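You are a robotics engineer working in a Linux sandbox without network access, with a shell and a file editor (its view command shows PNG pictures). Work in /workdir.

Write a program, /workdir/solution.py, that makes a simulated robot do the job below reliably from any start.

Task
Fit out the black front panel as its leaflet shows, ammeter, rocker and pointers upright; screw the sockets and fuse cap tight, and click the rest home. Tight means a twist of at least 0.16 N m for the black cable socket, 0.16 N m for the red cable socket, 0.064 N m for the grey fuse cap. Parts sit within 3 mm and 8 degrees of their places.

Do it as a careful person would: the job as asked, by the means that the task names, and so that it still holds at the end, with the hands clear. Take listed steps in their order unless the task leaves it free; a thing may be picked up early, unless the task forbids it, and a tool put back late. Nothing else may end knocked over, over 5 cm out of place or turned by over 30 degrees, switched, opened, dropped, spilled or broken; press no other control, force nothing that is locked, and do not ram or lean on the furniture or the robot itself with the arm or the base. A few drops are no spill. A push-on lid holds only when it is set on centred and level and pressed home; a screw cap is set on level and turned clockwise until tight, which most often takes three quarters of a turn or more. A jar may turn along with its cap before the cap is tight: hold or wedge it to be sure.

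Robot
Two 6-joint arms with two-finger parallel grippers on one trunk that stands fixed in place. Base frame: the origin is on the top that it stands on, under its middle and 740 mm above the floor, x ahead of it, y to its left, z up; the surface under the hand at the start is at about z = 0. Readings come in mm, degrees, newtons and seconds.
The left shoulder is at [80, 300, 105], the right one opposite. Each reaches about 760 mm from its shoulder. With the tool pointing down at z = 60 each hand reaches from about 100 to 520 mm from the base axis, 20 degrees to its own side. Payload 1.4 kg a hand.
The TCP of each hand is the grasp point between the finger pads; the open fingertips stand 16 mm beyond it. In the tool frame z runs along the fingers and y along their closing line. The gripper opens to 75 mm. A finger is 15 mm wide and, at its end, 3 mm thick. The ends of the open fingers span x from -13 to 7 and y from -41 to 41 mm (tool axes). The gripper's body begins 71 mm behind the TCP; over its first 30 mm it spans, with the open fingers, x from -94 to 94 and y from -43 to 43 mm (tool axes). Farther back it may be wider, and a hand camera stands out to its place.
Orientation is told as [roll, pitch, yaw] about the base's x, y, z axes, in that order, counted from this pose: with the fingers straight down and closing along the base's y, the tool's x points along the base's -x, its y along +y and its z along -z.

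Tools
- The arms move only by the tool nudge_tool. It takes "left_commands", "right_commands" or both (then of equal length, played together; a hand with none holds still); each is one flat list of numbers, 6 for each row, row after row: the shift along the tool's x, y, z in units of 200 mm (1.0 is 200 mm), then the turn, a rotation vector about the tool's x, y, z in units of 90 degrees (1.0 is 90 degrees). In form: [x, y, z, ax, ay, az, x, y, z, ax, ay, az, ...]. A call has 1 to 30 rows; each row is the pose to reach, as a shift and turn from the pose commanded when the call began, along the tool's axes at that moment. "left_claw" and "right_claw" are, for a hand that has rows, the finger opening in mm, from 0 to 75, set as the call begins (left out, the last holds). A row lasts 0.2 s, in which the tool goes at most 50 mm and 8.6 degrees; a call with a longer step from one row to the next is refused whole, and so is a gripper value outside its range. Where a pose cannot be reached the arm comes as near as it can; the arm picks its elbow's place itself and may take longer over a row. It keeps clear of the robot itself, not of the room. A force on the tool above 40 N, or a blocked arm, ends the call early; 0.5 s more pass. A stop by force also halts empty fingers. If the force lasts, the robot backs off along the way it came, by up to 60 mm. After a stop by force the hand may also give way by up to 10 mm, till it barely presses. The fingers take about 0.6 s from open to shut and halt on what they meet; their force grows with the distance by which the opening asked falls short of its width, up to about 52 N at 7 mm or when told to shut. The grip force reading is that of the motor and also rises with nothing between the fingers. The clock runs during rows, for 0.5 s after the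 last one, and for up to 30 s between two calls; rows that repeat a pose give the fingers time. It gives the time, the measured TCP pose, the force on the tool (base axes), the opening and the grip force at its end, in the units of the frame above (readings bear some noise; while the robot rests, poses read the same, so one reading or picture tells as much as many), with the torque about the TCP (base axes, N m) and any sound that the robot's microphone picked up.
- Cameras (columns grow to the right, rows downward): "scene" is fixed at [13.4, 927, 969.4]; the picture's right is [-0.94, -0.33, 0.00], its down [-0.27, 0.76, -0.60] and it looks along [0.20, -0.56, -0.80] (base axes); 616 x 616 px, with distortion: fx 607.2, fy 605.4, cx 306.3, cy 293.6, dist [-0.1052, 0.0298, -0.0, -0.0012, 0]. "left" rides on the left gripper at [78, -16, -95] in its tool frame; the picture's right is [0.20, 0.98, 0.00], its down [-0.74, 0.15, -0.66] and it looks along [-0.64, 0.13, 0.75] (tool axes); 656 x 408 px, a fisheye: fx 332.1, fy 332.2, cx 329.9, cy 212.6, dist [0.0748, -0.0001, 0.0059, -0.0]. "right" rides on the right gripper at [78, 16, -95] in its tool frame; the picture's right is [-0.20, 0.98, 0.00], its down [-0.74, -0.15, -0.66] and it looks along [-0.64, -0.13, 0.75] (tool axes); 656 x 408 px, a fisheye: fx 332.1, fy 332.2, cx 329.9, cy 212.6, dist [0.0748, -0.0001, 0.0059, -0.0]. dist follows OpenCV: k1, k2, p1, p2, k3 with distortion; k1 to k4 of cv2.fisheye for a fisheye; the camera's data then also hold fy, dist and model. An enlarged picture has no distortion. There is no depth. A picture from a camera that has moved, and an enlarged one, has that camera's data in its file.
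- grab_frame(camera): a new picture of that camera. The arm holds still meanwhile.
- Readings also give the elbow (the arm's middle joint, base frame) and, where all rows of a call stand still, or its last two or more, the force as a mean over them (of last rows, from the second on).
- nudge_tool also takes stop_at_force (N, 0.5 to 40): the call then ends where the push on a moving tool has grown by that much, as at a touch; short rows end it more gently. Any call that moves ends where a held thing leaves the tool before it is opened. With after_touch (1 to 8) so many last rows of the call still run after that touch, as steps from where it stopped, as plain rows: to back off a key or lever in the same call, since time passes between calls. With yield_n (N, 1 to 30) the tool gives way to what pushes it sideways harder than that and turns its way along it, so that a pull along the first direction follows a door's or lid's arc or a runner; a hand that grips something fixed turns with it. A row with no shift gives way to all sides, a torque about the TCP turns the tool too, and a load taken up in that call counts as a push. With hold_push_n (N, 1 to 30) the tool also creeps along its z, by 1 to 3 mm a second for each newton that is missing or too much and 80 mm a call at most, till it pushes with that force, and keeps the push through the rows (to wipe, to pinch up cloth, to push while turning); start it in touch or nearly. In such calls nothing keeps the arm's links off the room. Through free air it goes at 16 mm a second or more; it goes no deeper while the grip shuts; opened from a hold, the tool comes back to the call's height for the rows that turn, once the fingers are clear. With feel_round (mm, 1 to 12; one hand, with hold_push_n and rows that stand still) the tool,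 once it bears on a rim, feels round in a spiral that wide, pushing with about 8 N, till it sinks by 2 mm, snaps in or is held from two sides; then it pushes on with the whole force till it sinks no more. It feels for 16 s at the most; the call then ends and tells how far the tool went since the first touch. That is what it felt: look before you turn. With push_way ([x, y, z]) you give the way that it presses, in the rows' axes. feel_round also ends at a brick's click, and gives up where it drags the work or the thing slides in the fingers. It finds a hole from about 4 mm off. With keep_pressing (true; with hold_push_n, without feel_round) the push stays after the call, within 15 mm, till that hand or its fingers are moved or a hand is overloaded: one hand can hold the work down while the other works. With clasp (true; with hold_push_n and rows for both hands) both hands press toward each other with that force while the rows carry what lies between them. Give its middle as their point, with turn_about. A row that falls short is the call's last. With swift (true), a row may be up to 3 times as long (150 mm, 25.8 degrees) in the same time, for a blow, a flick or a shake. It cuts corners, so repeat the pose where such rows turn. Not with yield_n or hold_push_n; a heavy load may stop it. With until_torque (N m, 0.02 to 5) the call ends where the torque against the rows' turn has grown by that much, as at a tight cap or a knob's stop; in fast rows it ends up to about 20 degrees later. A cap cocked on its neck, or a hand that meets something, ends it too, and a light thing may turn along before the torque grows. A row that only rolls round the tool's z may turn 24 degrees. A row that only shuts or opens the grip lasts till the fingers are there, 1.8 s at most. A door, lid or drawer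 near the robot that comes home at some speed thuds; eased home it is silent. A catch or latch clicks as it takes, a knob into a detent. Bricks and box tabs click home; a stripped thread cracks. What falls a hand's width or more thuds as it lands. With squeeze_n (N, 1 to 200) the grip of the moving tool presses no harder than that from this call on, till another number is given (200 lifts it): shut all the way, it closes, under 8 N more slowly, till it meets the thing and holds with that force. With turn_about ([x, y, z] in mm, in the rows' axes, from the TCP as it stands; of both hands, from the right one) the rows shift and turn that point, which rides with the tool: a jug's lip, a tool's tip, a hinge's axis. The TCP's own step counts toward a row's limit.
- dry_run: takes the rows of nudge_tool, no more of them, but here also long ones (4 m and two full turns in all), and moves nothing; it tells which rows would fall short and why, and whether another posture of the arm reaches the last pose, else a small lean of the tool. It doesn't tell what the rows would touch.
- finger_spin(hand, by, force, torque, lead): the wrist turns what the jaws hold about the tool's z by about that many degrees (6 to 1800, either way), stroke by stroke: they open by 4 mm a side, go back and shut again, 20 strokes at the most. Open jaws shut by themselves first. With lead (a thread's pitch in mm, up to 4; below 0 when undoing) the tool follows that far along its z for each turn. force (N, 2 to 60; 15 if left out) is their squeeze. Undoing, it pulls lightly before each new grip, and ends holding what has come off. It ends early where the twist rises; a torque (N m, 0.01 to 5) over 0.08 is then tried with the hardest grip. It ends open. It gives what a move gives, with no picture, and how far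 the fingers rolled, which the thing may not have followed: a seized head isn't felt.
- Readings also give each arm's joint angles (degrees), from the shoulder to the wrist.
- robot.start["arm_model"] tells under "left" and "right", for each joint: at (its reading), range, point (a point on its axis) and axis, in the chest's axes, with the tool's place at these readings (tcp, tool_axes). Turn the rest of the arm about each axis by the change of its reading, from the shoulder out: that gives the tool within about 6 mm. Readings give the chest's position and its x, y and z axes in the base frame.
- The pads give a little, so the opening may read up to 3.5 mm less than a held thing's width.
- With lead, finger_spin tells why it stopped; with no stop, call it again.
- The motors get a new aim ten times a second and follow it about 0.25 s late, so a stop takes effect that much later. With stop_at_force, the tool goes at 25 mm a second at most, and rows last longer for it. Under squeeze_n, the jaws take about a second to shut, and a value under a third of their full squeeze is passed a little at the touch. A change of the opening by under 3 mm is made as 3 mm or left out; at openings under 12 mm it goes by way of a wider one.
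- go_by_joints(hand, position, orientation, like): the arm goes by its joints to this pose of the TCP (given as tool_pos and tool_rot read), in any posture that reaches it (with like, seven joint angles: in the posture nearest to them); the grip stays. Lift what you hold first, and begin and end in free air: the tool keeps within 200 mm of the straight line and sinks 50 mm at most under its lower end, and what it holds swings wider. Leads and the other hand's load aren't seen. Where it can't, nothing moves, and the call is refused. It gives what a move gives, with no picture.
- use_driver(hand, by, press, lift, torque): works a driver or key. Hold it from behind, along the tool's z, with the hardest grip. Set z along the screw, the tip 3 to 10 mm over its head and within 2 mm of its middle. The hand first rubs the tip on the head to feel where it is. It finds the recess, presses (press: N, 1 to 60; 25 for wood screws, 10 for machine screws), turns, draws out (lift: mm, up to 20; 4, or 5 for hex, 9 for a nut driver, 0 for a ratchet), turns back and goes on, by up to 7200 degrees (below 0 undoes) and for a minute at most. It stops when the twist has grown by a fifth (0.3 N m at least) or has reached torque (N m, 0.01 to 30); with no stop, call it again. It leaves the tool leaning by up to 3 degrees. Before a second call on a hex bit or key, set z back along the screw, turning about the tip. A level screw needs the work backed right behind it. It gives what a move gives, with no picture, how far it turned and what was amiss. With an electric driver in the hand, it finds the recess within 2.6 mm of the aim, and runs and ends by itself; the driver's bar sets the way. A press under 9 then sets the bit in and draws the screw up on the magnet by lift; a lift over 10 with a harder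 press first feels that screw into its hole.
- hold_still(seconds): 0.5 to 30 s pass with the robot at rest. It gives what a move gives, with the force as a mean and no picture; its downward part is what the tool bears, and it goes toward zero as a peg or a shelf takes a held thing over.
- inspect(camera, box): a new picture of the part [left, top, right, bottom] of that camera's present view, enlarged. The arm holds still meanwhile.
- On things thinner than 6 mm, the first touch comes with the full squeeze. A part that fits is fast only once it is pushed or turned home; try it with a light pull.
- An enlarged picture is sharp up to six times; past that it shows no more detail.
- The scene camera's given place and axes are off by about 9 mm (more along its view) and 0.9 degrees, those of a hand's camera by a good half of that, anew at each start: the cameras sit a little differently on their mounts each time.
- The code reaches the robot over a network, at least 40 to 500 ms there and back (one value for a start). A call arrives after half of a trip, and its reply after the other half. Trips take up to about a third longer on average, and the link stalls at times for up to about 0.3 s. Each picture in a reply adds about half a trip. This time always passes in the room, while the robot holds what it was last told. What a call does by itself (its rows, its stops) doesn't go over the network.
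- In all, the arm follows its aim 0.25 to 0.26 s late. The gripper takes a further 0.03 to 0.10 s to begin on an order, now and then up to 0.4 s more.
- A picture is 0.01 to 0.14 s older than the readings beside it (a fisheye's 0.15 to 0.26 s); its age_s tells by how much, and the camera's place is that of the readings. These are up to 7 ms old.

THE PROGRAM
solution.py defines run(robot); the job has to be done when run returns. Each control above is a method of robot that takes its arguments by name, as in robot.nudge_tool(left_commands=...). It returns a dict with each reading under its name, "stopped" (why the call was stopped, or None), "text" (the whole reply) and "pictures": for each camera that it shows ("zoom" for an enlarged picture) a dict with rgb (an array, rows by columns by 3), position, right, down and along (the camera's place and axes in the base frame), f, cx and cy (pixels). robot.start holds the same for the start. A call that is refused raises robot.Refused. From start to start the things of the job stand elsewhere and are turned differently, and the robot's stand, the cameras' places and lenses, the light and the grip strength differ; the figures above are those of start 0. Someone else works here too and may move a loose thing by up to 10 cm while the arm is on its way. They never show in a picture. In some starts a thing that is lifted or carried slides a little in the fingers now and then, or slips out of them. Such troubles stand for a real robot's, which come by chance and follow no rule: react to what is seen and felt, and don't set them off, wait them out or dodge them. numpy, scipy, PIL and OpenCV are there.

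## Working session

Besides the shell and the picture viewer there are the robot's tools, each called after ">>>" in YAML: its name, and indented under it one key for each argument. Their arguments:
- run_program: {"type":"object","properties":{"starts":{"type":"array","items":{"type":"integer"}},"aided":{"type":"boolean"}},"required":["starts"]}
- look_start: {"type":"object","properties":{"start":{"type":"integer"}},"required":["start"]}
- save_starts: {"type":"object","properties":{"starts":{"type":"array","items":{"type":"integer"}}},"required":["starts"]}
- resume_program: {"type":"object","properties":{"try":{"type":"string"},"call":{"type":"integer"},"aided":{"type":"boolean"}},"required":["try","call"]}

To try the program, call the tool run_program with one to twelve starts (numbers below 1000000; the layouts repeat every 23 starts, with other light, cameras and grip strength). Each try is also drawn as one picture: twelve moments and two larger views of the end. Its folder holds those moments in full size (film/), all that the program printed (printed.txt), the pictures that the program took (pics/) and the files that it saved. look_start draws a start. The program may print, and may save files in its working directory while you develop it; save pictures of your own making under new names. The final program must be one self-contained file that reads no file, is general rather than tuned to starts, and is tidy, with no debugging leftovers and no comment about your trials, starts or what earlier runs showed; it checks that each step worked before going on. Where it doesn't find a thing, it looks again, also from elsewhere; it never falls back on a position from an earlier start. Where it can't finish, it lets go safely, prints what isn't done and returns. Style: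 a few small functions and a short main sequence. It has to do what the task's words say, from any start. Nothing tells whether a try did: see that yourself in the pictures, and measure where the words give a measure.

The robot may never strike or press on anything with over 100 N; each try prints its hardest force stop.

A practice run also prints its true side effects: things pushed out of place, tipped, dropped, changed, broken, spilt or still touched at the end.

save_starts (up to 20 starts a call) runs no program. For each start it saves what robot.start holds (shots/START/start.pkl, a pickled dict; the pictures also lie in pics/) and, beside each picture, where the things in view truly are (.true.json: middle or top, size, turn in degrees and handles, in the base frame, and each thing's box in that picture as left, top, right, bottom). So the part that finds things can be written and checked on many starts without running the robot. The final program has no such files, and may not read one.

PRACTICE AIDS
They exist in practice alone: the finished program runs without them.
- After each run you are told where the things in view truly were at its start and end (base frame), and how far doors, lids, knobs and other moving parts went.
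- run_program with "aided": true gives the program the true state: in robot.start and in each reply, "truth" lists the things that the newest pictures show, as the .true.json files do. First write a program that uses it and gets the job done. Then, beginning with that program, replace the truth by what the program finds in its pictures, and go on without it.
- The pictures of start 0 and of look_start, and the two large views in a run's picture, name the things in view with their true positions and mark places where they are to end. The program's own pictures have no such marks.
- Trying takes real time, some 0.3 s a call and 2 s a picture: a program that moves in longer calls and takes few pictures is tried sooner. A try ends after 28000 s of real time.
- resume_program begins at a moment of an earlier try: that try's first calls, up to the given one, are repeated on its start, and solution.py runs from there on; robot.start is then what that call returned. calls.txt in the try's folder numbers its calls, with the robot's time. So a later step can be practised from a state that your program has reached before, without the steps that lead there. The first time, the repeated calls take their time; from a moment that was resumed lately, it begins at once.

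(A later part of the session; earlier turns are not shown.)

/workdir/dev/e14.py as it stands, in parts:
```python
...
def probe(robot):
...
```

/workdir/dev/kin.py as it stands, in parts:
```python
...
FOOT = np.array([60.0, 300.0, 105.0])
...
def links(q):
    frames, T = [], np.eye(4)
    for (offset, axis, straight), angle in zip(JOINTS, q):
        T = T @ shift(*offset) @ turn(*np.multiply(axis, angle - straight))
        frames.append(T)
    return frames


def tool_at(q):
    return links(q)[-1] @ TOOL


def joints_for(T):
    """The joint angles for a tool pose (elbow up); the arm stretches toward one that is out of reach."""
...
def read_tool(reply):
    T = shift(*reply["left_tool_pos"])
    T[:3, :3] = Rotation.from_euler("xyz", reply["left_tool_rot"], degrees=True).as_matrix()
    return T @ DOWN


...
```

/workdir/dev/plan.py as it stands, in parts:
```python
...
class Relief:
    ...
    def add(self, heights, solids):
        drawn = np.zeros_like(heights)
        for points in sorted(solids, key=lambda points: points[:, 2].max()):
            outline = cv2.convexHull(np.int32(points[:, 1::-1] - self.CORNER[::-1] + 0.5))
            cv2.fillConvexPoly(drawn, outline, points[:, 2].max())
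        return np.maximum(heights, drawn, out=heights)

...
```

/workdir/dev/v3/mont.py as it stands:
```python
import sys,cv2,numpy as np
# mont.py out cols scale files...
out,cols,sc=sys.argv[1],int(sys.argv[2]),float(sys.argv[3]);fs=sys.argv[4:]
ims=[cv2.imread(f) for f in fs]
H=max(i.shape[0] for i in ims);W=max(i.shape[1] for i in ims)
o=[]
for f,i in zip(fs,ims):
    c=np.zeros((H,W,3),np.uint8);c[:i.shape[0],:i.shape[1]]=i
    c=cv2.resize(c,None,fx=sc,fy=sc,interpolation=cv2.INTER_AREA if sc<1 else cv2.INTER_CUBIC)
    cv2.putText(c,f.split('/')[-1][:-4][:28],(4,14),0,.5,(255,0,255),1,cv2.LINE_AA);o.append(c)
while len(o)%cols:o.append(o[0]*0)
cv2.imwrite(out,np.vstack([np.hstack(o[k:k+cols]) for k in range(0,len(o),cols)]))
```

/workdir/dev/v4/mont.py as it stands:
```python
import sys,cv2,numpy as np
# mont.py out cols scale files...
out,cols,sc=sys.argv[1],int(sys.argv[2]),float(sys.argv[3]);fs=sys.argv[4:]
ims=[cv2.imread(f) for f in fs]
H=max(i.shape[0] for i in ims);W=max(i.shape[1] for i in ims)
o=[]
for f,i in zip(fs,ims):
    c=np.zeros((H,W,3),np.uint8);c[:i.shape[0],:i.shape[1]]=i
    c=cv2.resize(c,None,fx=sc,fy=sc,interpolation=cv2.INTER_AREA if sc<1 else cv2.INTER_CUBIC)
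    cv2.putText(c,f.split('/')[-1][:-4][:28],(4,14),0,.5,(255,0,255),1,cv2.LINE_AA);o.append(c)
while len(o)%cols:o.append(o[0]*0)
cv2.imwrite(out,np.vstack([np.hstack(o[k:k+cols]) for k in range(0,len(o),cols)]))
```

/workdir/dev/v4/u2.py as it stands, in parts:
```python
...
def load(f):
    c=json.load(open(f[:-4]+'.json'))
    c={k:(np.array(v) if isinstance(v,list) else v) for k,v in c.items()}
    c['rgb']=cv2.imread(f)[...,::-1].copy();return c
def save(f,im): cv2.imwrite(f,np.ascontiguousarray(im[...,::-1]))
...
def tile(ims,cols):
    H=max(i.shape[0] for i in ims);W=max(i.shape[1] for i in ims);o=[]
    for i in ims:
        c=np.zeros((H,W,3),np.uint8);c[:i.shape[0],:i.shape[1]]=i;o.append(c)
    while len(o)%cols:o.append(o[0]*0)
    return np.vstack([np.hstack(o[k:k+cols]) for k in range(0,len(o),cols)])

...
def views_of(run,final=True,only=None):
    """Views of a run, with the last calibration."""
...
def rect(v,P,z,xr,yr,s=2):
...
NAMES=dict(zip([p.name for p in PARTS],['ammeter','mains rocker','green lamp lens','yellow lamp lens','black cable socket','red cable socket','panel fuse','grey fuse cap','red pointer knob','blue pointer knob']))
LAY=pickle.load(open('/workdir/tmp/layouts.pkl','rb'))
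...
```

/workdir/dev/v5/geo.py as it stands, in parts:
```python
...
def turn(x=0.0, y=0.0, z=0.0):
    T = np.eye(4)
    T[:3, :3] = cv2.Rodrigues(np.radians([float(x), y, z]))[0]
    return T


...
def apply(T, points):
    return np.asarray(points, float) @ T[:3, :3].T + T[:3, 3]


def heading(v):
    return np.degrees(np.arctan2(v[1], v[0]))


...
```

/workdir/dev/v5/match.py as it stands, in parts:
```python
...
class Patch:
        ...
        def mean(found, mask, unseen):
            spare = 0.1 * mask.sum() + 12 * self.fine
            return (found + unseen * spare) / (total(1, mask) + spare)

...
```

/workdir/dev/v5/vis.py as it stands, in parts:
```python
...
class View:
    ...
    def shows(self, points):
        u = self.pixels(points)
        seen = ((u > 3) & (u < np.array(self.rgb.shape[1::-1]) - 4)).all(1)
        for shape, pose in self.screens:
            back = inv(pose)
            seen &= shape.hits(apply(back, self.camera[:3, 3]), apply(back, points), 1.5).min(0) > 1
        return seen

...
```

```bash
cd /workdir; python3 dev/mont.py tmp/m.png 2 1 $(python3 tmp/pic.py 027_start0 105) $(python3 tmp/pic.py 027_start1 183) runs/027_start0/pics/000_scene.png runs/027_start1/pics/000_scene.png; cat tmp/q9.py; python3 - <<'E'
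import pickle,numpy as np
exec(open('/workdir/dev/u2.py').read())
PAN=pickle.load(open('/workdir/tmp/pan.pkl','rb'))
for k in (0,1,2,17,19):
    print(k,PAN[k]); 
    for n,t in LAY[k].items():
        c=np.array(t['centre'][:2]); 
        if np.linalg.norm(c-FOOT[:2])<170: print('   ',n,t['centre'],t['yaw'],t['tilt'],np.linalg.norm(c-FOOT[:2]).round())
E
```

```text
exec(open('/workdir/tmp/p1.py').read().split("if __name__")[0])
def seg(p,a,b):
    d=b-a;t=np.clip(((p-a)*d).sum(-1)/(d*d).sum(-1),0,1);return norm(p-a-t[...,None]*d,axis=-1)
def clr(T,c): return seg(hand_points(T,joints_for(T),c),FOOT*(1,1,0),np.r_[FOOT[:2],100]).min()
for k,i in ((0,2),(1,2)):
    b=setup(k);p=PARTS[i];b.loose=PARTS[2:];pl=Plan(b,p);pose=b.places[p];m=p.middle(pose)
    print(k,'axis',pose[:3,2],m); out=[]
    for yaw in range(0,360,15):
      for tilt in range(-45,46,9):
        for roll in range(-36,37,9):
          for along in (-8,0,8):
            for up in (0,4):
              T=shift(*(m+along*pose[:3,2]+(0,0,up)))@turn(z=yaw)@turn(y=-tilt)@turn(x=roll)@DOWN@shift(z=-PAD)
              if slack_of(joints_for(T))<2.5: continue
              c,o=pl.room(T,pose)
              if c<np.inf: out.append((round(clr(T,o)),yaw,tilt,roll,along,up,round(o),round(np.degrees(np.arcsin(abs(T[:3,1]@pose[:3,2]))))))
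    out.sort(reverse=True); print(len(out)); print('clr yaw tilt roll along up open skew'); [print(o) for o in out[:14]]
0 [325. 450.]
    green lamp lens [132.0, 339.0, 8.0] 52.0 95 82.0
    red cable socket [100.0, 463.0, 17.0] 90.0 0 168.0
1 [275. 400.]
    green lamp lens [128.0, 370.0, 8.0] 124.0 95 98.0
2 [375. 400.]
    panel fuse [161.0, 247.0, 19.0] -8.0 0 114.0
    blue pointer knob [177.0, 397.0, 11.0] -151.0 0 152.0
17 [375. 400.]
    blue pointer knob [128.0, 380.0, 11.0] -142.0 0 105.0
19 [375. 400.]
    black cable socket [150.0, 333.0, 17.0] -102.0 0 96.0
    blue pointer knob [187.0, 273.0, 11.0] 89.0 0 130.0
```

View /workdir/tmp/m.png

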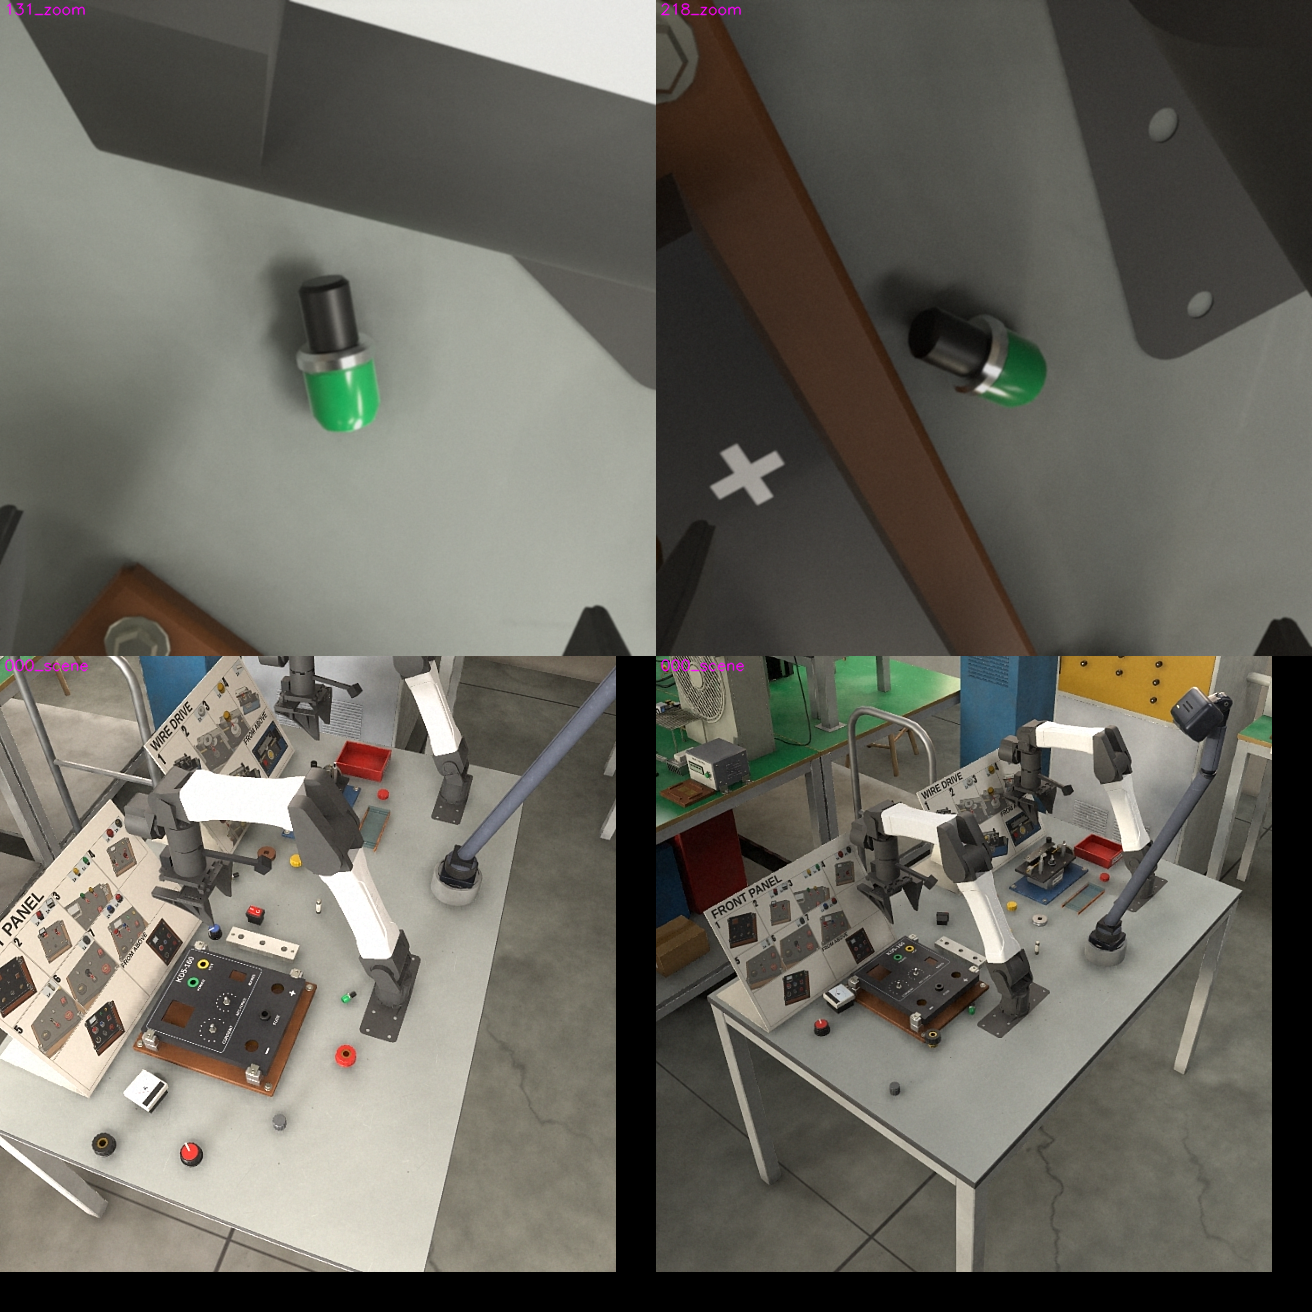

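```bash
cd /workdir; cat dev/e14.py; python3 - <<'E'
import pickle
d=pickle.load(open('/workdir/tmp/probe.pkl','rb')); print(type(d),len(d)); print(d[0] if isinstance(d,list) else list(d.items())[:2])
c=pickle.load(open('/workdir/runs/027_start0/calls.pkl','rb'))
for n,name,k,r in c:
    if n in (101,106,127): print(n,r['text'])
E
grep PANEL runs/027_start{0,1}/log.txt
```

```text
import traceback
def topple(w):
    arm, part = w.arm, w.part
    plan = Plan(w.bench, part); spot = plan.spots[0]
    if abs(lean_of(w.held)) > 40: return w.put_down()
    tool = downward(spot + (0, 0, 0), heading(spot - FOOT) + 90, lean_of(w.held) - 35); T = tool @ w.held
    tool = shift(*spot[:2] - part.middle(T)[:2], 2 - apply(T, part.shape.corners)[:, 2].min()) @ tool
    arm.travel(shift(z=20) @ tool); arm.move(tool); w.let_go()
    w.bench.places[part] = part.resting(*spot[:2], 0, (0, 90))
def probe(robot):
    arm = Arm(robot); rng = np.random.default_rng(1); data = []
    arm.travel(downward(FOOT + (200, 0, 20), 0), left_claw=25)
    for claw, count in ((25, 2500), (70, 500)):
        arm.grip(claw); n = 0
        while n < count:
            b = rng.uniform(-80, 80); r = rng.uniform(70, 190); z = rng.choice([rng.uniform(5, 35), rng.uniform(5, 150)])
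            T = downward(apply(upright(*FOOT[:2], b), (r, 0, z)), b + rng.uniform(-130, 130), 0)
            T = shift(*T[:3, 3]) @ turn(z=b) @ turn(y=rng.uniform(-10, 50)) @ turn(x=rng.normal() * 12) @ turn(z=-b) @ shift(*-T[:3, 3]) @ T @ shift(z=-PAD)
            q = joints_for(T)
            if slack_of(q) < 2: continue
            n += 1; text = robot.dry_run(left_commands=arm.rows([T]))['text']
            data.append((claw, T, q, text))
        pickle.dump(data, open('probe.pkl', 'wb'))
def run(robot):
    global BITE
    t = truths(robot)
    if 'green lamp lens' in t and abs(t['green lamp lens']['centre'][0] - 132) < 2: return probe(robot)
    robot = Spy(robot); arm = Arm(robot)
    panel = find_panel(arm); bench = Bench(arm, panel); bench.survey()
    for part in (PARTS[2], PARTS[3], PARTS[6]):
        for BITE in (1.8, 2.4) if part is not PARTS[6] else (1.8, 2.4, 1.4):
            w = Fitting(bench, part); note('=====', part.name, BITE)
            try:
                for _ in range(4):
                    w.take(); plan = Plan(bench, part)
                    if not plan.askew(w.held): topple(w)
                    elif plan.onward(w.held) == np.inf: w.put_down()
                    else:
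                        l0 = lean_of(w.held); g = arm.reply['left_grip_force'], arm.width; w.fold(plan.wall(w.held)[1])
                        note('RESULT', part.name, BITE, g, l0, lean_of(w.held), apply(inv(w.held), (0, 0, PAD)), arm.reply['left_grip_force'], arm.width)
                        topple(w); break
            except Lost: break
            except Mishap as m: note('MISHAP', m); w.recover(); arm.grip(60)
            except Exception: note('CRASH', traceback.format_exc()[-700:].replace('\n', ' ')); return
<class 'tuple'> 4
runs/027_start0/log.txt:[   89] PANEL [322.31 454.94  50.     0.     0.     0.62] [ 0.   -0.17 -0.16 -0.    2.31  1.85  0.01  0.04  0.51  0.48  6.43 -5.55 -2.77  0.11  0.25  0.13  0.13 -0.39 -0.23]
runs/027_start1/log.txt:[   93] PANEL [260.29 406.76  50.     0.     0.    -0.02] [ 0.    0.14  0.2   2.75  0.86 -6.32  0.05  0.04  0.62  0.32 -6.1  -5.45 -5.05  0.13 -0.05  0.03 -5.02 -0.01 -0.95]Traceback (most recent call last):
  File "<stdin>", line 2, in <module>
AttributeError: 'tuple' object has no attribute 'items'
```

```bash
cd /workdir; cat dev/u2.py | head -50; python3 - <<'E'
import pickle,numpy as np,glob
d=pickle.load(open('/workdir/tmp/probe.pkl','rb')); print([ (type(x),len(x)) for x in d]); print([x[0] for x in d])
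c=pickle.load(open('/workdir/runs/027_start0/calls.pkl','rb'))
for n,name,k,r in c:
    if n in (101,106,127): print(n,r['text'])
E
cat tmp/tr.py; python3 tmp/tr.py 027_start1 "green lamp lens" 170 4; grep -h "PANEL" runs/027_start*/log.txt | cut -c1-60
```

```text
import pickle,json,glob,sys,time
for f in ('geo','kin','vis','models'): exec(open(f'/workdir/dev/{f}.py').read())
np.set_printoptions(precision=2,suppress=True,linewidth=170)
def campose(c):
    T=np.eye(4);T[:3,:3]=Rotation.from_matrix(np.array([c['right'],c['down'],c['along']]).T).as_matrix();T[:3,3]=c['position'];return T
def toolpose(r):
    T=shift(*r['left_tool_pos']);T[:3,:3]=Rotation.from_euler('xyz',r['left_tool_rot'],degrees=True).as_matrix()@np.diag([-1.,1,-1]);return T
def load(f):
    c=json.load(open(f[:-4]+'.json'))
    c={k:(np.array(v) if isinstance(v,list) else v) for k,v in c.items()}
    c['rgb']=cv2.imread(f)[...,::-1].copy();return c
def save(f,im): cv2.imwrite(f,np.ascontiguousarray(im[...,::-1]))
def draw(view,items,s=2,box=None,im=None):
    im=view.lens['rgb'] if im is None else im;o=np.zeros(2)
    if box is not None: im=im[max(box[1],0):box[3],max(box[0],0):box[2]];o=np.maximum(box[:2],0)
    im=cv2.resize(im,None,fx=s,fy=s,interpolation=cv2.INTER_CUBIC)
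    for sh,T in items:
        for u in view.edges(sh,T)[1]: cv2.circle(im,tuple(np.round(((u-o+.5)*s-.5)*16).astype(int)),12,(255,0,255),-1,cv2.LINE_AA,4)
    return im
def tile(ims,cols):
    H=max(i.shape[0] for i in ims);W=max(i.shape[1] for i in ims);o=[]
    for i in ims:
        c=np.zeros((H,W,3),np.uint8);c[:i.shape[0],:i.shape[1]]=i;o.append(c)
    while len(o)%cols:o.append(o[0]*0)
    return np.vstack([np.hstack(o[k:k+cols]) for k in range(0,len(o),cols)])

from scipy.spatial import cKDTree
def fit_params(build,x0,sig,reaches=(2,1,.6,.4,.3),step=.02,verbose=True):
    """build(x)-> list of (view,shape,pose)"""
    x0=np.array(x0,float);x=x0.copy();sig=np.array(sig,float)
    for reach in reaches:
        data=[]
        for v,sh,T in build(x):
            m=match_edges(v,sh,T,reach);p,n,aim,w,spread=m
            u=v.pixels(apply(T,p));data.append((u+n*(aim-(u*n).sum(1))[:,None],n,w,spread))
        def res(x):
            o=[]
            for (v,sh,T),(m,n,w,spread) in zip(build(x),data):
                _,u,a,_=v.edges(sh,T)
                f=lambda n:np.c_[n[:,0]**2-n[:,1]**2,2*n[:,0]*n[:,1]]*15
                _,i=cKDTree(np.c_[u,f(a)]).query(np.c_[m,f(n)]);o.append(((m-u[i])*a[i]).sum(1)*np.sign((a[i]*n).sum(1))/spread)
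            return np.concatenate(o)
        w=np.concatenate([d[2] for d in data]);e=res(x)
        J=np.array([np.clip((res(x+step*d)-e)/step,-60,60) for d in np.eye(len(x))]).T;dx=np.zeros(len(x));Pm=np.diag(3/sig**2)
        for _ in range(8):
            t=w/(1+(e+J@dx)**2);dx=-np.linalg.solve((J.T*t)@J+Pm,(J.T*t)@e+Pm@(x-x0))
        x+=dx
    if verbose: print('support',np.mean(w*(abs(e+J@dx)<2)).round(2),'sd',np.sqrt(np.diag(inv((J.T*t)@J+Pm))))
    return x
for f in ('parts','match','arm','panel','bench','plan'): exec(open(f'/workdir/dev/{f}.py').read())
[(<class 'numpy.ndarray'>, 2933), (<class 'numpy.ndarray'>, 2933), (<class 'numpy.ndarray'>, 2933), (<class 'numpy.ndarray'>, 2933)]
[array([[-7.08062776e-01,  3.04340551e-01, -6.37200074e-01,
         2.51601761e+02],
       [ 3.15234996e-01,  9.43684434e-01,  1.00431995e-01,
         3.04869795e+02],
       [ 6.31881320e-01, -1.29755606e-01, -7.64126613e-01,
         1.84943077e+01],
       [ 0.00000000e+00,  0.00000000e+00,  0.00000000e+00,
         1.00000000e+00]]), array([  4.4707814 ,  35.15577418, 104.10051615,  80.82771878,
        92.89215603, -15.03518926]), np.True_, np.int64(25)]
101 left hand would fall short: row 2 (row 2: the arm would meet the robot's body; short by 6.0 mm and 0.0 degrees; no clear posture reaches the last pose from here)
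106 left hand would fall short: row 2, 3 (row 2: the arm would meet the robot's body; short by 9.0 mm and 0.0 degrees; no clear posture reaches the last pose from here)
127 left hand would fall short: row 3 (row 3: the arm would meet the robot's body; short by 42.0 mm and 0.0 degrees; no clear posture reaches the last pose from here)
import pickle,sys,numpy as np
def series(run,name):
    for n,nm,k,r in pickle.load(open(f'/workdir/runs/{run}/calls.pkl','rb')):
        t=r.get('truth')
        if not t: continue
        if isinstance(t,dict): t=[x for v in t.values() for x in (v['things'] if isinstance(v,dict) else v)]
        for x in t:
            if x['name']==name: yield n,x;break
if __name__=='__main__':
    last=None;o=[]
    for n,x in series(sys.argv[1],sys.argv[2]):
        s=(*[int(c) for c in x['centre']],int(x['yaw']),x['tilt'])
        if s!=last and n>=int((sys.argv+[0])[3]): o.append(f'#{n}{s}'.replace(', ',' '))
        last=s
    print(' '.join(o[:int((sys.argv+[0,40])[4]) if len(sys.argv)>4 else 40]))

[   89] PANEL [322.31 454.94  50.     0.     0.     0.62] [ 
[   93] PANEL [260.29 406.76  50.     0.     0.    -0.02] [ 
[   84] PANEL [371.1  304.27  50.     0.     0.     0.11] [ 
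[   92] PANEL [386.36 397.63  50.     0.     0.    -0.07] [ 
[   89] PANEL [309.2  252.66  50.     0.     0.    -0.52] [ 
[   87] PANEL [328.56 448.9   50.     0.     0.    -0.12] [ 
[   92] PANEL [371.11 402.47  50.     0.     0.     0.24] [ 
[   86] PANEL [377.7  400.4   50.     0.     0.    -0.35] [ 
[   83] PANEL [394.15 344.14  50.     0.     0.    -0.48] [ 
[   87] PANEL [359.67 407.63  50.     0.     0.     0.71] [ 
[   91] PANEL [400.37 395.44  50.     0.     0.    -0.94] [ 
[   90] PANEL [334.36 447.93  50.     0.     0.    -0.33] [ 
```

```bash
cd /workdir; python3 - <<'E'
import pickle,numpy as np,glob
exec(open('/workdir/dev/u2.py').read())
PAN=pickle.load(open('/workdir/tmp/pan.pkl','rb'))
for s in (0,1,3,5,6,7,9,10,14,15,16,17):
    c=pickle.load(open(f'/workdir/runs/027_start{s}/calls.pkl','rb'))
    T={}
    for n,nm,k,r in c:
        t=r.get('truth')
        if not t: continue
        if isinstance(t,dict): t=[x for v in t.values() for x in (v['things'] if isinstance(v,dict) else v)]
        for x in t: T[x['name']]=x
    st=sorted(glob.glob(f'/workdir/runs/027_start{s}/state*.pkl'))[0]; d=pickle.load(open(st,'rb'))
    m=[v for k,v in T.items() if 'meter' in k and 'leaf' not in k][0]
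    print(s,PAN[s],d['panel'][:2,3],np.array(m['centre'][:2])-(68,45),d['errors'])
print(T.keys())
E
sed -n 50,80p dev/u2.py
```

```text
0 [325. 450.] [322.31 454.94] [325. 450.] [ 0.   -0.17 -0.16 -0.    2.31  1.85  0.01  0.04  0.51  0.48  6.43 -5.55 -2.77  0.11  0.25  0.13  0.13 -0.39 -0.23]
1 [275. 400.] [260.29 406.76] [275. 400.] [ 0.    0.14  0.2   2.75  0.86 -6.32  0.05  0.04  0.62  0.32 -6.1  -5.45 -5.05  0.13 -0.05  0.03 -5.02 -0.01 -0.95]
3 [375. 400.] [377.7 400.4] [375. 400.] [ 0.   -0.21  0.09 -0.8  -0.84 -2.21  0.    0.04  0.51  0.38  4.28  3.07  4.07  0.4  -0.46 -0.33 -0.48 -0.12 -0.25]
5 [375. 350.] [394.15 344.14] [375. 350.] [ 0.   -0.53 -0.23 -4.48 -1.09  4.67  0.02  0.03  0.48  0.38 -0.74 -1.81 10.35 -0.09  0.42  0.23 -0.3  -0.05 -0.03]
6 [375. 400.] [359.67 407.63] [375. 400.] [ 0.   -0.25  0.09  2.93  2.41  0.35  0.03  0.04  0.48  0.35 -1.33 -6.02 -4.14  0.09  0.15  0.14 -2.34 -0.18 -0.43]
7 [375. 400.] [400.37 395.44] [375. 400.] [ 0.   -0.5  -0.3  -5.4  -2.58 -0.94  0.02  0.03  0.26  0.43 -1.87 -3.06  7.2  -0.01  0.23  0.23 -0.57 -0.03 -0.09]
9 [325. 450.] [334.36 447.93] [325. 450.] [ 0.   -0.05  0.11 -2.73 -0.56  2.85  0.03  0.04  0.4   0.36  0.57 -0.12  4.02 -0.09  0.12  0.07 -1.5  -0.07 -0.73]
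10 [375. 300.] [371.1  304.27] [375. 300.] [ 0.    0.42  0.02  0.03  1.04 -1.9   0.05  0.04  0.49  0.33  2.21 -2.05 -1.19 -0.14  0.03  0.04 -2.18 -0.17 -1.1 ]
14 [375. 400.] [386.36 397.63] [375. 400.] [ 0.    0.13 -0.22 -2.64 -0.26  3.21  0.02  0.03  0.55  0.3   4.1  -0.79 -0.41  0.46 -0.02 -0.07 -0.74 -0.11 -0.56]
15 [325. 250.] [309.2  252.66] [325. 250.] [ 0.   -0.07  0.4   2.73 -0.36 -4.3   0.03  0.05  0.68  0.4   1.78 -0.53  0.66 -0.11 -0.09 -0.05 -1.65  0.03 -0.44]
16 [325. 450.] [328.56 448.9 ] [325. 450.] [ 0.   -0.35 -0.02 -1.08 -1.04  0.08  0.01  0.04  0.64  0.39  5.8  -3.92  0.8  -0.28  0.46  0.24 -0.25 -0.07 -0.17]
17 [375. 400.] [371.11 402.47] [375. 400.] [ 0.   -0.15 -0.05  0.47  0.87  0.49  0.02  0.04  0.55  0.35  3.86  2.05  4.47 -0.06  0.44  0.23 -0.61 -0.21 -0.31]
dict_keys(['panel fuse', 'ammeter', 'mains rocker', 'green lamp lens', 'yellow lamp lens', 'black cable socket', 'red cable socket', 'grey fuse cap', 'red pointer knob', 'blue pointer knob', 'red scrap tray', 'red guard knob', 'clear roller guard', 'drive leaflet', 'yellow roller knob', 'worn drive roller', 'panel leaflet', 'new drive roller'])
for f in ('parts','match','arm','panel','bench','plan'): exec(open(f'/workdir/dev/{f}.py').read())
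def note(*a): print(*a)
def views_of(run,final=True,only=None):
    """Views of a run, with the last calibration."""
    recs=pickle.load(open(f'/workdir/runs/{run}/recs.pkl','rb'))
    files=[f for f in sorted(glob.glob(f'/workdir/runs/{run}/pics/*.png'),key=lambda f:int(f.split('/')[-1].split('_')[0])) if not f.split('/')[-1].startswith('000')]
    files=files[:len(recs)]
    V=[];E=np.r_[recs[-1]['errors'],-2,0,0][:19]
    for r,f in zip(recs,files):
        if only is not None and r['n'] not in only: continue
        lens=dict(r['lens'],rgb=cv2.imread(f)[...,::-1].copy())
        cam,pose=r['camera'],r['pose']
        if final:
            M=inv(pose)@cam@inv(motion(r['errors'][10:16]));pose=true_tool(r['read'],E);cam=pose@M@motion(E[10:16])
        v=View(lens,cam,[(FINGERS[s],pose@shift(y=s*r['width']/2)) for s in FINGERS]);v.tag=r['tag'];v.n=r['n'];v.pose=pose;v.file=f;v.width=r['width'];V.append(v)
    return V
def rect(v,P,z,xr,yr,s=2):
    xs=np.arange(xr[1],xr[0],-1/s);ys=np.arange(yr[1],yr[0],-1/s)
    c=apply(P,np.stack(np.meshgrid(xs,ys,[z],indexing='ij'),-1).reshape(-1,3))
    u=v.pixels(c).reshape(len(xs),-1,2).astype(np.float32)
    im=cv2.remap(v.lens['rgb'],u[...,0],u[...,1],cv2.INTER_CUBIC)
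    for x in range(-1000,1000,50):
        i=int((xr[1]-x)*s);j=int((yr[1]-x)*s)
        if 0<=i<im.shape[0]: im[i,::4]=(255,0,255);cv2.putText(im,str(x),(0,i),0,.35,(255,255,0))
        if 0<=j<im.shape[1]: im[::4,j]=(255,0,255);cv2.putText(im,str(x),(j,10),0,.35,(255,255,0))
    return im
NAMES=dict(zip([p.name for p in PARTS],['ammeter','mains rocker','green lamp lens','yellow lamp lens','black cable socket','red cable socket','panel fuse','grey fuse cap','red pointer knob','blue pointer knob']))
LAY=pickle.load(open('/workdir/tmp/layouts.pkl','rb'))
def cover(V,P):
    for v in V: v.cover(FIXTURE,P);v.cover(STAND,np.eye(4))
    return V
```

```bash
cd /workdir; cat > tmp/g1.py <<'E'
import pickle,numpy as np,glob,re
exec(open('/workdir/dev/u2.py').read())
PAN=pickle.load(open('/workdir/tmp/pan.pkl','rb'))
for s in map(int,sys.argv[2:]):
    run=f'{sys.argv[1]}_start{s}'
    st=sorted(glob.glob(f'/workdir/runs/{run}/state*.pkl'))[0]; d=pickle.load(open(st,'rb'))
    print(s,'panel err',d['panel'][:2,3]-PAN[s%23],'bearing',heading(PAN[s%23]-FOOT[:2]).round(),d['errors'][:6])
    seen=set();name=None
    for l in open(f'/workdir/runs/{run}/log.txt'):
        if '=====' in l: name=l.split('===== ')[1].strip()
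        m=re.search(r'  at \[(.*?)\]',l)
        if m and name not in seen and NAMES[name] in LAY[s%23]:
            seen.add(name);p=apply(d['panel'],np.array(m.group(1).split(),float));t=np.array(LAY[s%23][NAMES[name]]['centre'])
            b=heading(t-FOOT);e=p-t
            print(f'   {name:13s} bearing {b:5.0f} r {norm((t-FOOT)[:2]):4.0f} err',e.round(1),'radial/tang',apply(turn(z=-b),e)[:2].round(1))
E
python3 tmp/g1.py 027 7 5 1 15
```

```text
7 panel err [25.37 -4.56] bearing 18.0 [ 0.   -0.5  -0.3  -5.4  -2.58 -0.94]
   ammeter       bearing    36 r  460 err [28.5 -3.2  1.3] radial/tang [ 21.2 -19.3]
   rocker        bearing   -11 r  410 err [23.  -7.5 -0.7] radial/tang [24. -3.]
   green lens    bearing    -6 r  124 err [23.6 -1.8 -0.8] radial/tang [23.7  0.5]
   yellow lens   bearing   -35 r  283 err [21.8 -7.2 -0.9] radial/tang [22.   6.7]
   black socket  bearing    51 r  337 err [28.5 -2.  -0.8] radial/tang [ 16.2 -23.6]
   red socket    bearing   -11 r  190 err [24.9 -2.8 -1. ] radial/tang [25.   2.1]
   fuse          bearing    52 r  270 err [26.3 -1.1  0.3] radial/tang [ 15.3 -21.4]
   fuse cap      bearing    38 r  370 err [27.  -2.1 -0.4] radial/tang [ 19.9 -18.4]
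   red knob      bearing    53 r  422 err [26.6 -2.2 -0.8] radial/tang [ 14.3 -22.5]
   blue knob     bearing   -25 r  319 err [22.4 -6.7 -0.2] radial/tang [23.1  3.5]
5 panel err [19.15 -5.86] bearing 9.0 [ 0.   -0.53 -0.23 -4.48 -1.09  4.67]
   ammeter       bearing    32 r  414 err [19.5 -4.9  0.8] radial/tang [ 13.9 -14.5]
   rocker        bearing   -38 r  449 err [17.5 -7.8  0. ] radial/tang [18.6  4.7]
   green lens    bearing   -15 r  335 err [19.5 -9.  -0.5] radial/tang [21.2 -3.7]
   yellow lens   bearing   -27 r  220 err [18.7 -6.4 -0.9] radial/tang [19.6  2.9]
   black socket  bearing    65 r  214 err [20.6 -0.6 -0.7] radial/tang [  8.1 -18.9]
   red socket    bearing   -16 r  161 err [19.2 -4.9 -0.7] radial/tang [19.8  0.4]
   fuse          bearing   -51 r  257 err [17.4 -6.4 -0.1] radial/tang [15.9  9.6]
   fuse cap      bearing    51 r  330 err [21.3 -3.2 -0.1] radial/tang [ 11.  -18.5]
   red knob      bearing    16 r  164 err [19.1 -4.2  0.2] radial/tang [17.3 -9.2]
   blue knob     bearing   -28 r  402 err [18.8 -9.2  0.3] radial/tang [20.9  0.5]
1 panel err [-14.71   6.76] bearing 25.0 [ 0.    0.14  0.2   2.75  0.86 -6.32]
   ammeter       bearing    38 r  400 err [-15.7   7.7  -0.1] radial/tang [-7.6 15.8]
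   rocker        bearing   -23 r  367 err [-13.2   4.   -0.1] radial/tang [-13.7  -1.5]
   green lens    bearing    46 r   98 err [-15.4   7.7  -0.8] radial/tang [-5.3 16.4]
   yellow lens   bearing   -50 r  277 err [-14.9   2.8  -0. ] radial/tang [-11.8  -9.5]
   black socket  bearing    71 r  216 err [-15.6   9.6  -1. ] radial/tang [ 4.1 17.9]
   fuse          bearing   -70 r  206 err [-13.7   3.6   0.2] radial/tang [ -8.1 -11.6]
   fuse cap      bearing    83 r  358 err [-15.6   8.8  -0.2] radial/tang [ 6.9 16.5]
   red knob      bearing    49 r  436 err [-15.8   8.    1. ] radial/tang [-4.4 17.2]
   blue knob     bearing   -57 r  178 err [-12.8   3.9   0.3] radial/tang [-10.2  -8.7]
15 panel err [-15.8    2.66] bearing -11.0 [ 0.   -0.07  0.4   2.73 -0.36 -4.3 ]
   ammeter       bearing    21 r  295 err [-13.9   3.8   0.4] radial/tang [-11.6   8.6]
   rocker        bearing   -58 r  476 err [-19.    1.3  -0.2] radial/tang [-11.1 -15.5]
   green lens    bearing   -42 r  433 err [-15.1   1.7  -0.8] radial/tang [-12.3  -8.9]
   yellow lens   bearing   -59 r  259 err [-16.9   2.8  -0.9] radial/tang [-11.1 -13. ]
   black socket  bearing    43 r  284 err [-12.6   4.6  -0.6] radial/tang [-6.1 11.9]
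   red socket    bearing   -36 r  481 err [-13.7  -0.6  -0.4] radial/tang [-10.6  -8.6]
   fuse          bearing   -27 r  392 err [-15.9   2.2   0.4] radial/tang [-15.2  -5.3]
   fuse cap      bearing    58 r  293 err [-13.    6.3  -0.4] radial/tang [-1.6 14.3]
   red knob      bearing    38 r  209 err [-13.7   5.9   0.6] radial/tang [-7.1 13.1]
   blue knob     bearing   -58 r  399 err [-18.2   0.9   0.1] radial/tang [-10.4 -15. ]
```

```bash
cd /workdir; cat > tmp/g2.py <<'E'
exec(open('/workdir/dev/u2.py').read())
ims=[]
for s in (1,7,0):
    V=views_of(f'027_start{s}',only=range(0,34))
    V=V[-9:]
    for v in (V[0],V[-2],V[-1]):
        ims.append(rect(v,np.eye(4),2,(0,220),(170,430),2))
save('/workdir/tmp/m.png',tile(ims,3))
E
python3 tmp/g2.py
```

```text
(no output)
```

View /workdir/tmp/m.png

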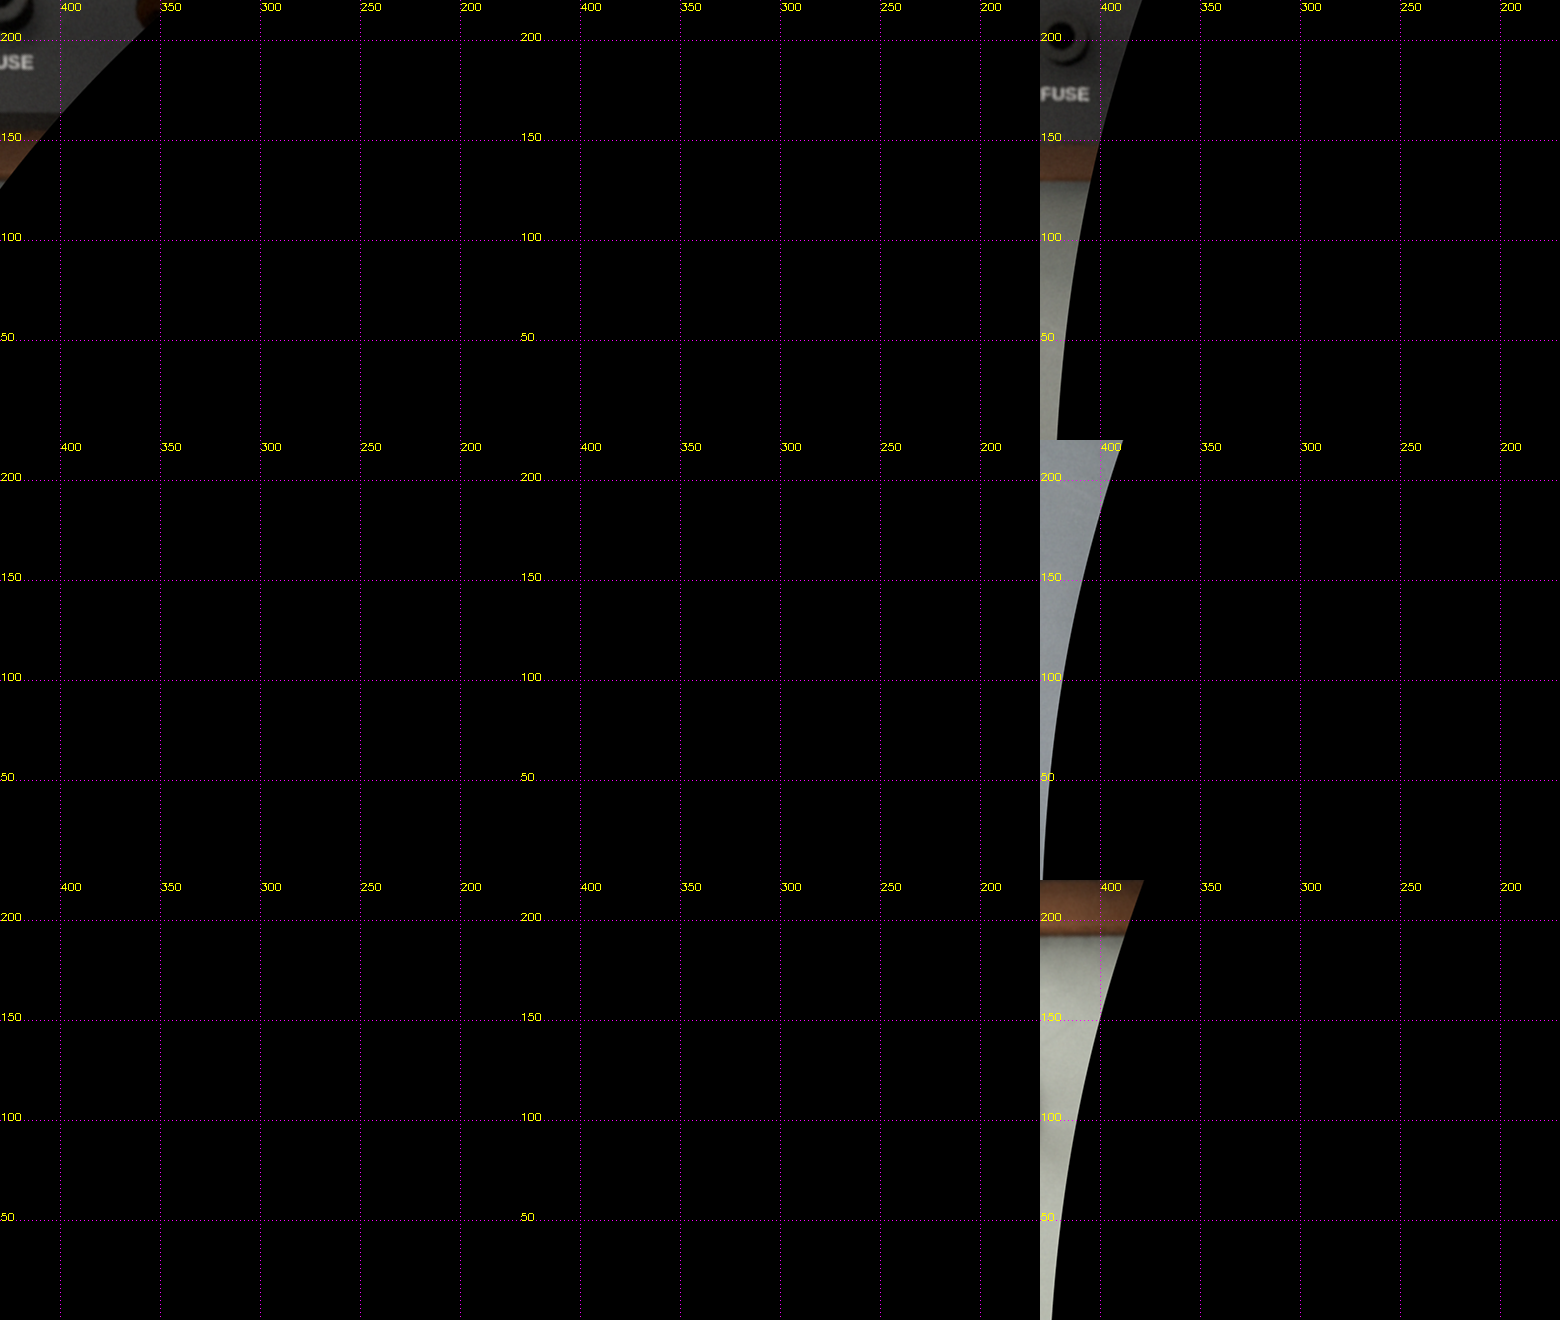

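```bash
cd /workdir; cat > tmp/g2.py <<'E'
exec(open('/workdir/dev/u2.py').read())
ims=[]
for s in (1,7,0):
    V=views_of(f'027_start{s}',only=range(0,36))
    P=np.array([(100,y,0) for y in range(200,400,10)])
    V=sorted(V,key=lambda v:-v.shows(P).mean())[:3]
    for v in V:
        ims.append(rect(v,np.eye(4),2,(30,200),(180,420),1.6))
save('/workdir/tmp/m.png',tile(ims,3))
E
python3 tmp/g2.py
```

```text
(no output)
```

View /workdir/tmp/m.png

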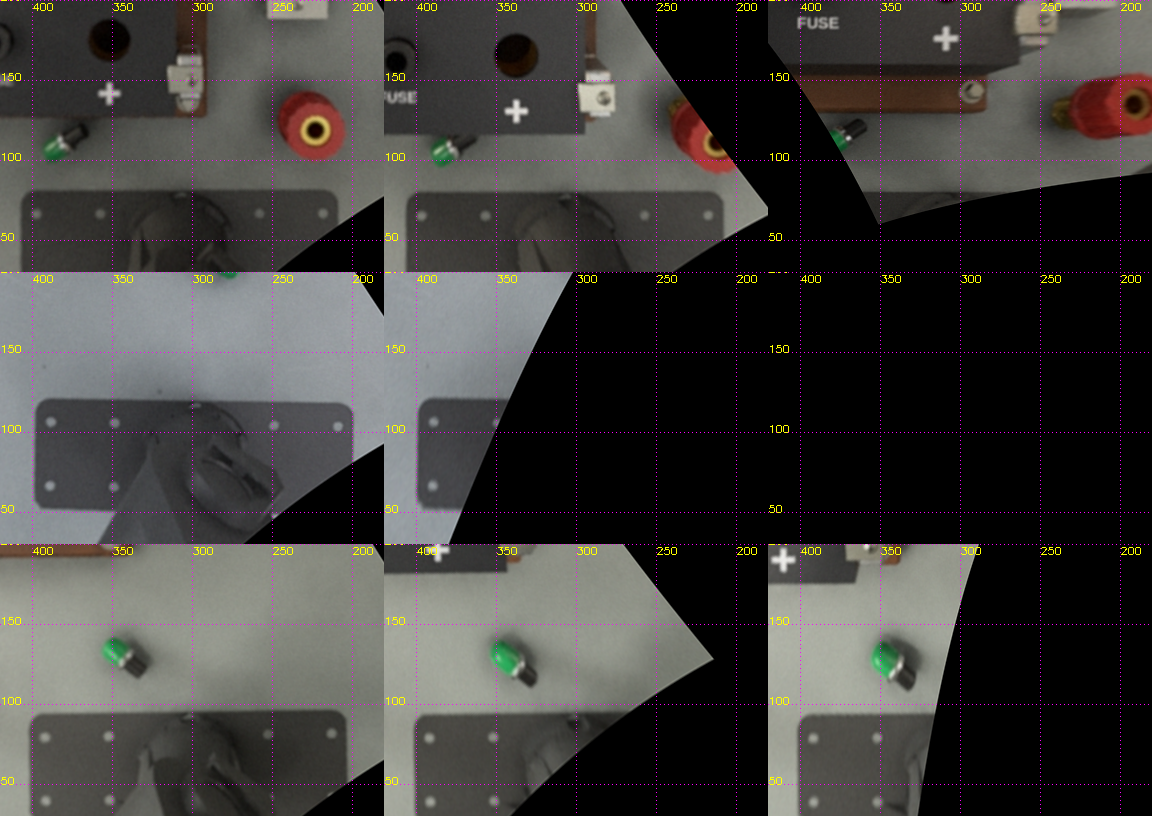

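```bash
cd /workdir; cat > tmp/g3.py <<'E'
exec(open('/workdir/dev/u2.py').read())
PAN=pickle.load(open('/workdir/tmp/pan.pkl','rb'))
for s in (7,5,1,15,0):
    c=pickle.load(open(f'/workdir/runs/027_start{s}/calls.pkl','rb'))
    st=sorted(glob.glob(f'/workdir/runs/027_start{s}/state*.pkl'))[0]; d=pickle.load(open(st,'rb'))
    D=[];Q=[];E=[]
    for n,nm,k,r in c:
        if 'left_joint angles' in r and nm=='nudge_tool':
            q=np.array(r['left_joint angles']); T=read_tool(r); q6=joints_for(T)
            Q.append((q,q6,T[:3,3],r['left_elbow']))
    q=np.array([x[0] for x in Q]);q6=np.array([x[1] for x in Q])
    print(s,'panel err',d['panel'][:2,3]-PAN[s],q[0],q6[0], r.get('chest position'))
    qq=q[:,[0,1,3,4,5,6]]
    print('  dq',(qq-q6).mean(0),(qq-q6).std(0))
    e=np.array([tool_at(a)[:3,3]-x[2] for a,x in zip(qq,Q)]); print('  fk-read',e.mean(0),e.std(0))
    e=np.array([links(a)[2][:3,3]-x[3] for a,x in zip(qq,Q)]); print('  elbow',e.mean(0),e.std(0))
E
python3 tmp/g3.py
```

```text
7 panel err [25.37 -4.56] [-16.6 -16.3   0.   99.9  79.7  91.    3.3] [-16.61 -16.26  99.81  79.68  91.01   3.34] [-0.2, -0.0, 104.8]
  dq [-0.    0.    0.01 -0.01 -0.   -0.  ] [0.04 0.05 0.06 0.05 0.04 0.05]
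  fk-read [-0.01 -0.   -0.04] [0.2  0.21 0.22]
  elbow [ 0.   -0.   -0.06] [0.34 0.32 0.31]
5 panel err [19.15 -5.86] [-16.4 -16.4   0.   99.7  79.8  91.1   3.6] [-16.47 -16.39  99.74  79.78  91.09   3.57] [-0.0, 0.1, 105.1]
  dq [-0.    0.01  0.   -0.01 -0.   -0.  ] [0.04 0.05 0.06 0.05 0.04 0.05]
  fk-read [ 0.01  0.01 -0.03] [0.21 0.2  0.2 ]
  elbow [-0.03  0.04 -0.04] [0.34 0.31 0.29]
1 panel err [-14.71   6.76] [-16.3 -16.5   0.   99.9  80.2  90.9   3.6] [-16.36 -16.43  99.89  80.17  90.86   3.59] [-0.1, -0.1, 105.1]
  dq [ 0.    0.    0.01 -0.01  0.   -0.  ] [0.05 0.05 0.05 0.05 0.04 0.06]
  fk-read [-0.   -0.   -0.04] [0.2  0.19 0.19]
  elbow [ 0.03  0.05 -0.06] [0.31 0.3  0.31]
15 panel err [-15.8    2.66] [-16.4 -16.4   0.  100.   80.2  90.9   3.5] [-16.44 -16.41 100.01  80.13  90.93   3.51] [-0.0, 0.2, 105.1]
  dq [-0.    0.    0.   -0.01  0.   -0.  ] [0.05 0.05 0.07 0.06 0.04 0.05]
  fk-read [ 0.02  0.02 -0.03] [0.21 0.2  0.2 ]
  elbow [-0.01 -0.   -0.01] [0.34 0.31 0.3 ]
0 panel err [-2.69  4.94] [-16.5 -16.7   0.   99.8  80.4  91.    3.4] [-16.52 -16.6   99.71  80.52  91.01   3.44] [-0.1, -0.1, 105.1]
  dq [ 0.    0.    0.   -0.01 -0.    0.  ] [0.04 0.07 0.11 0.07 0.04 0.05]
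  fk-read [ 0.   -0.01 -0.03] [0.21 0.2  0.2 ]
  elbow [-0.    0.03 -0.03] [0.33 0.32 0.29]
```

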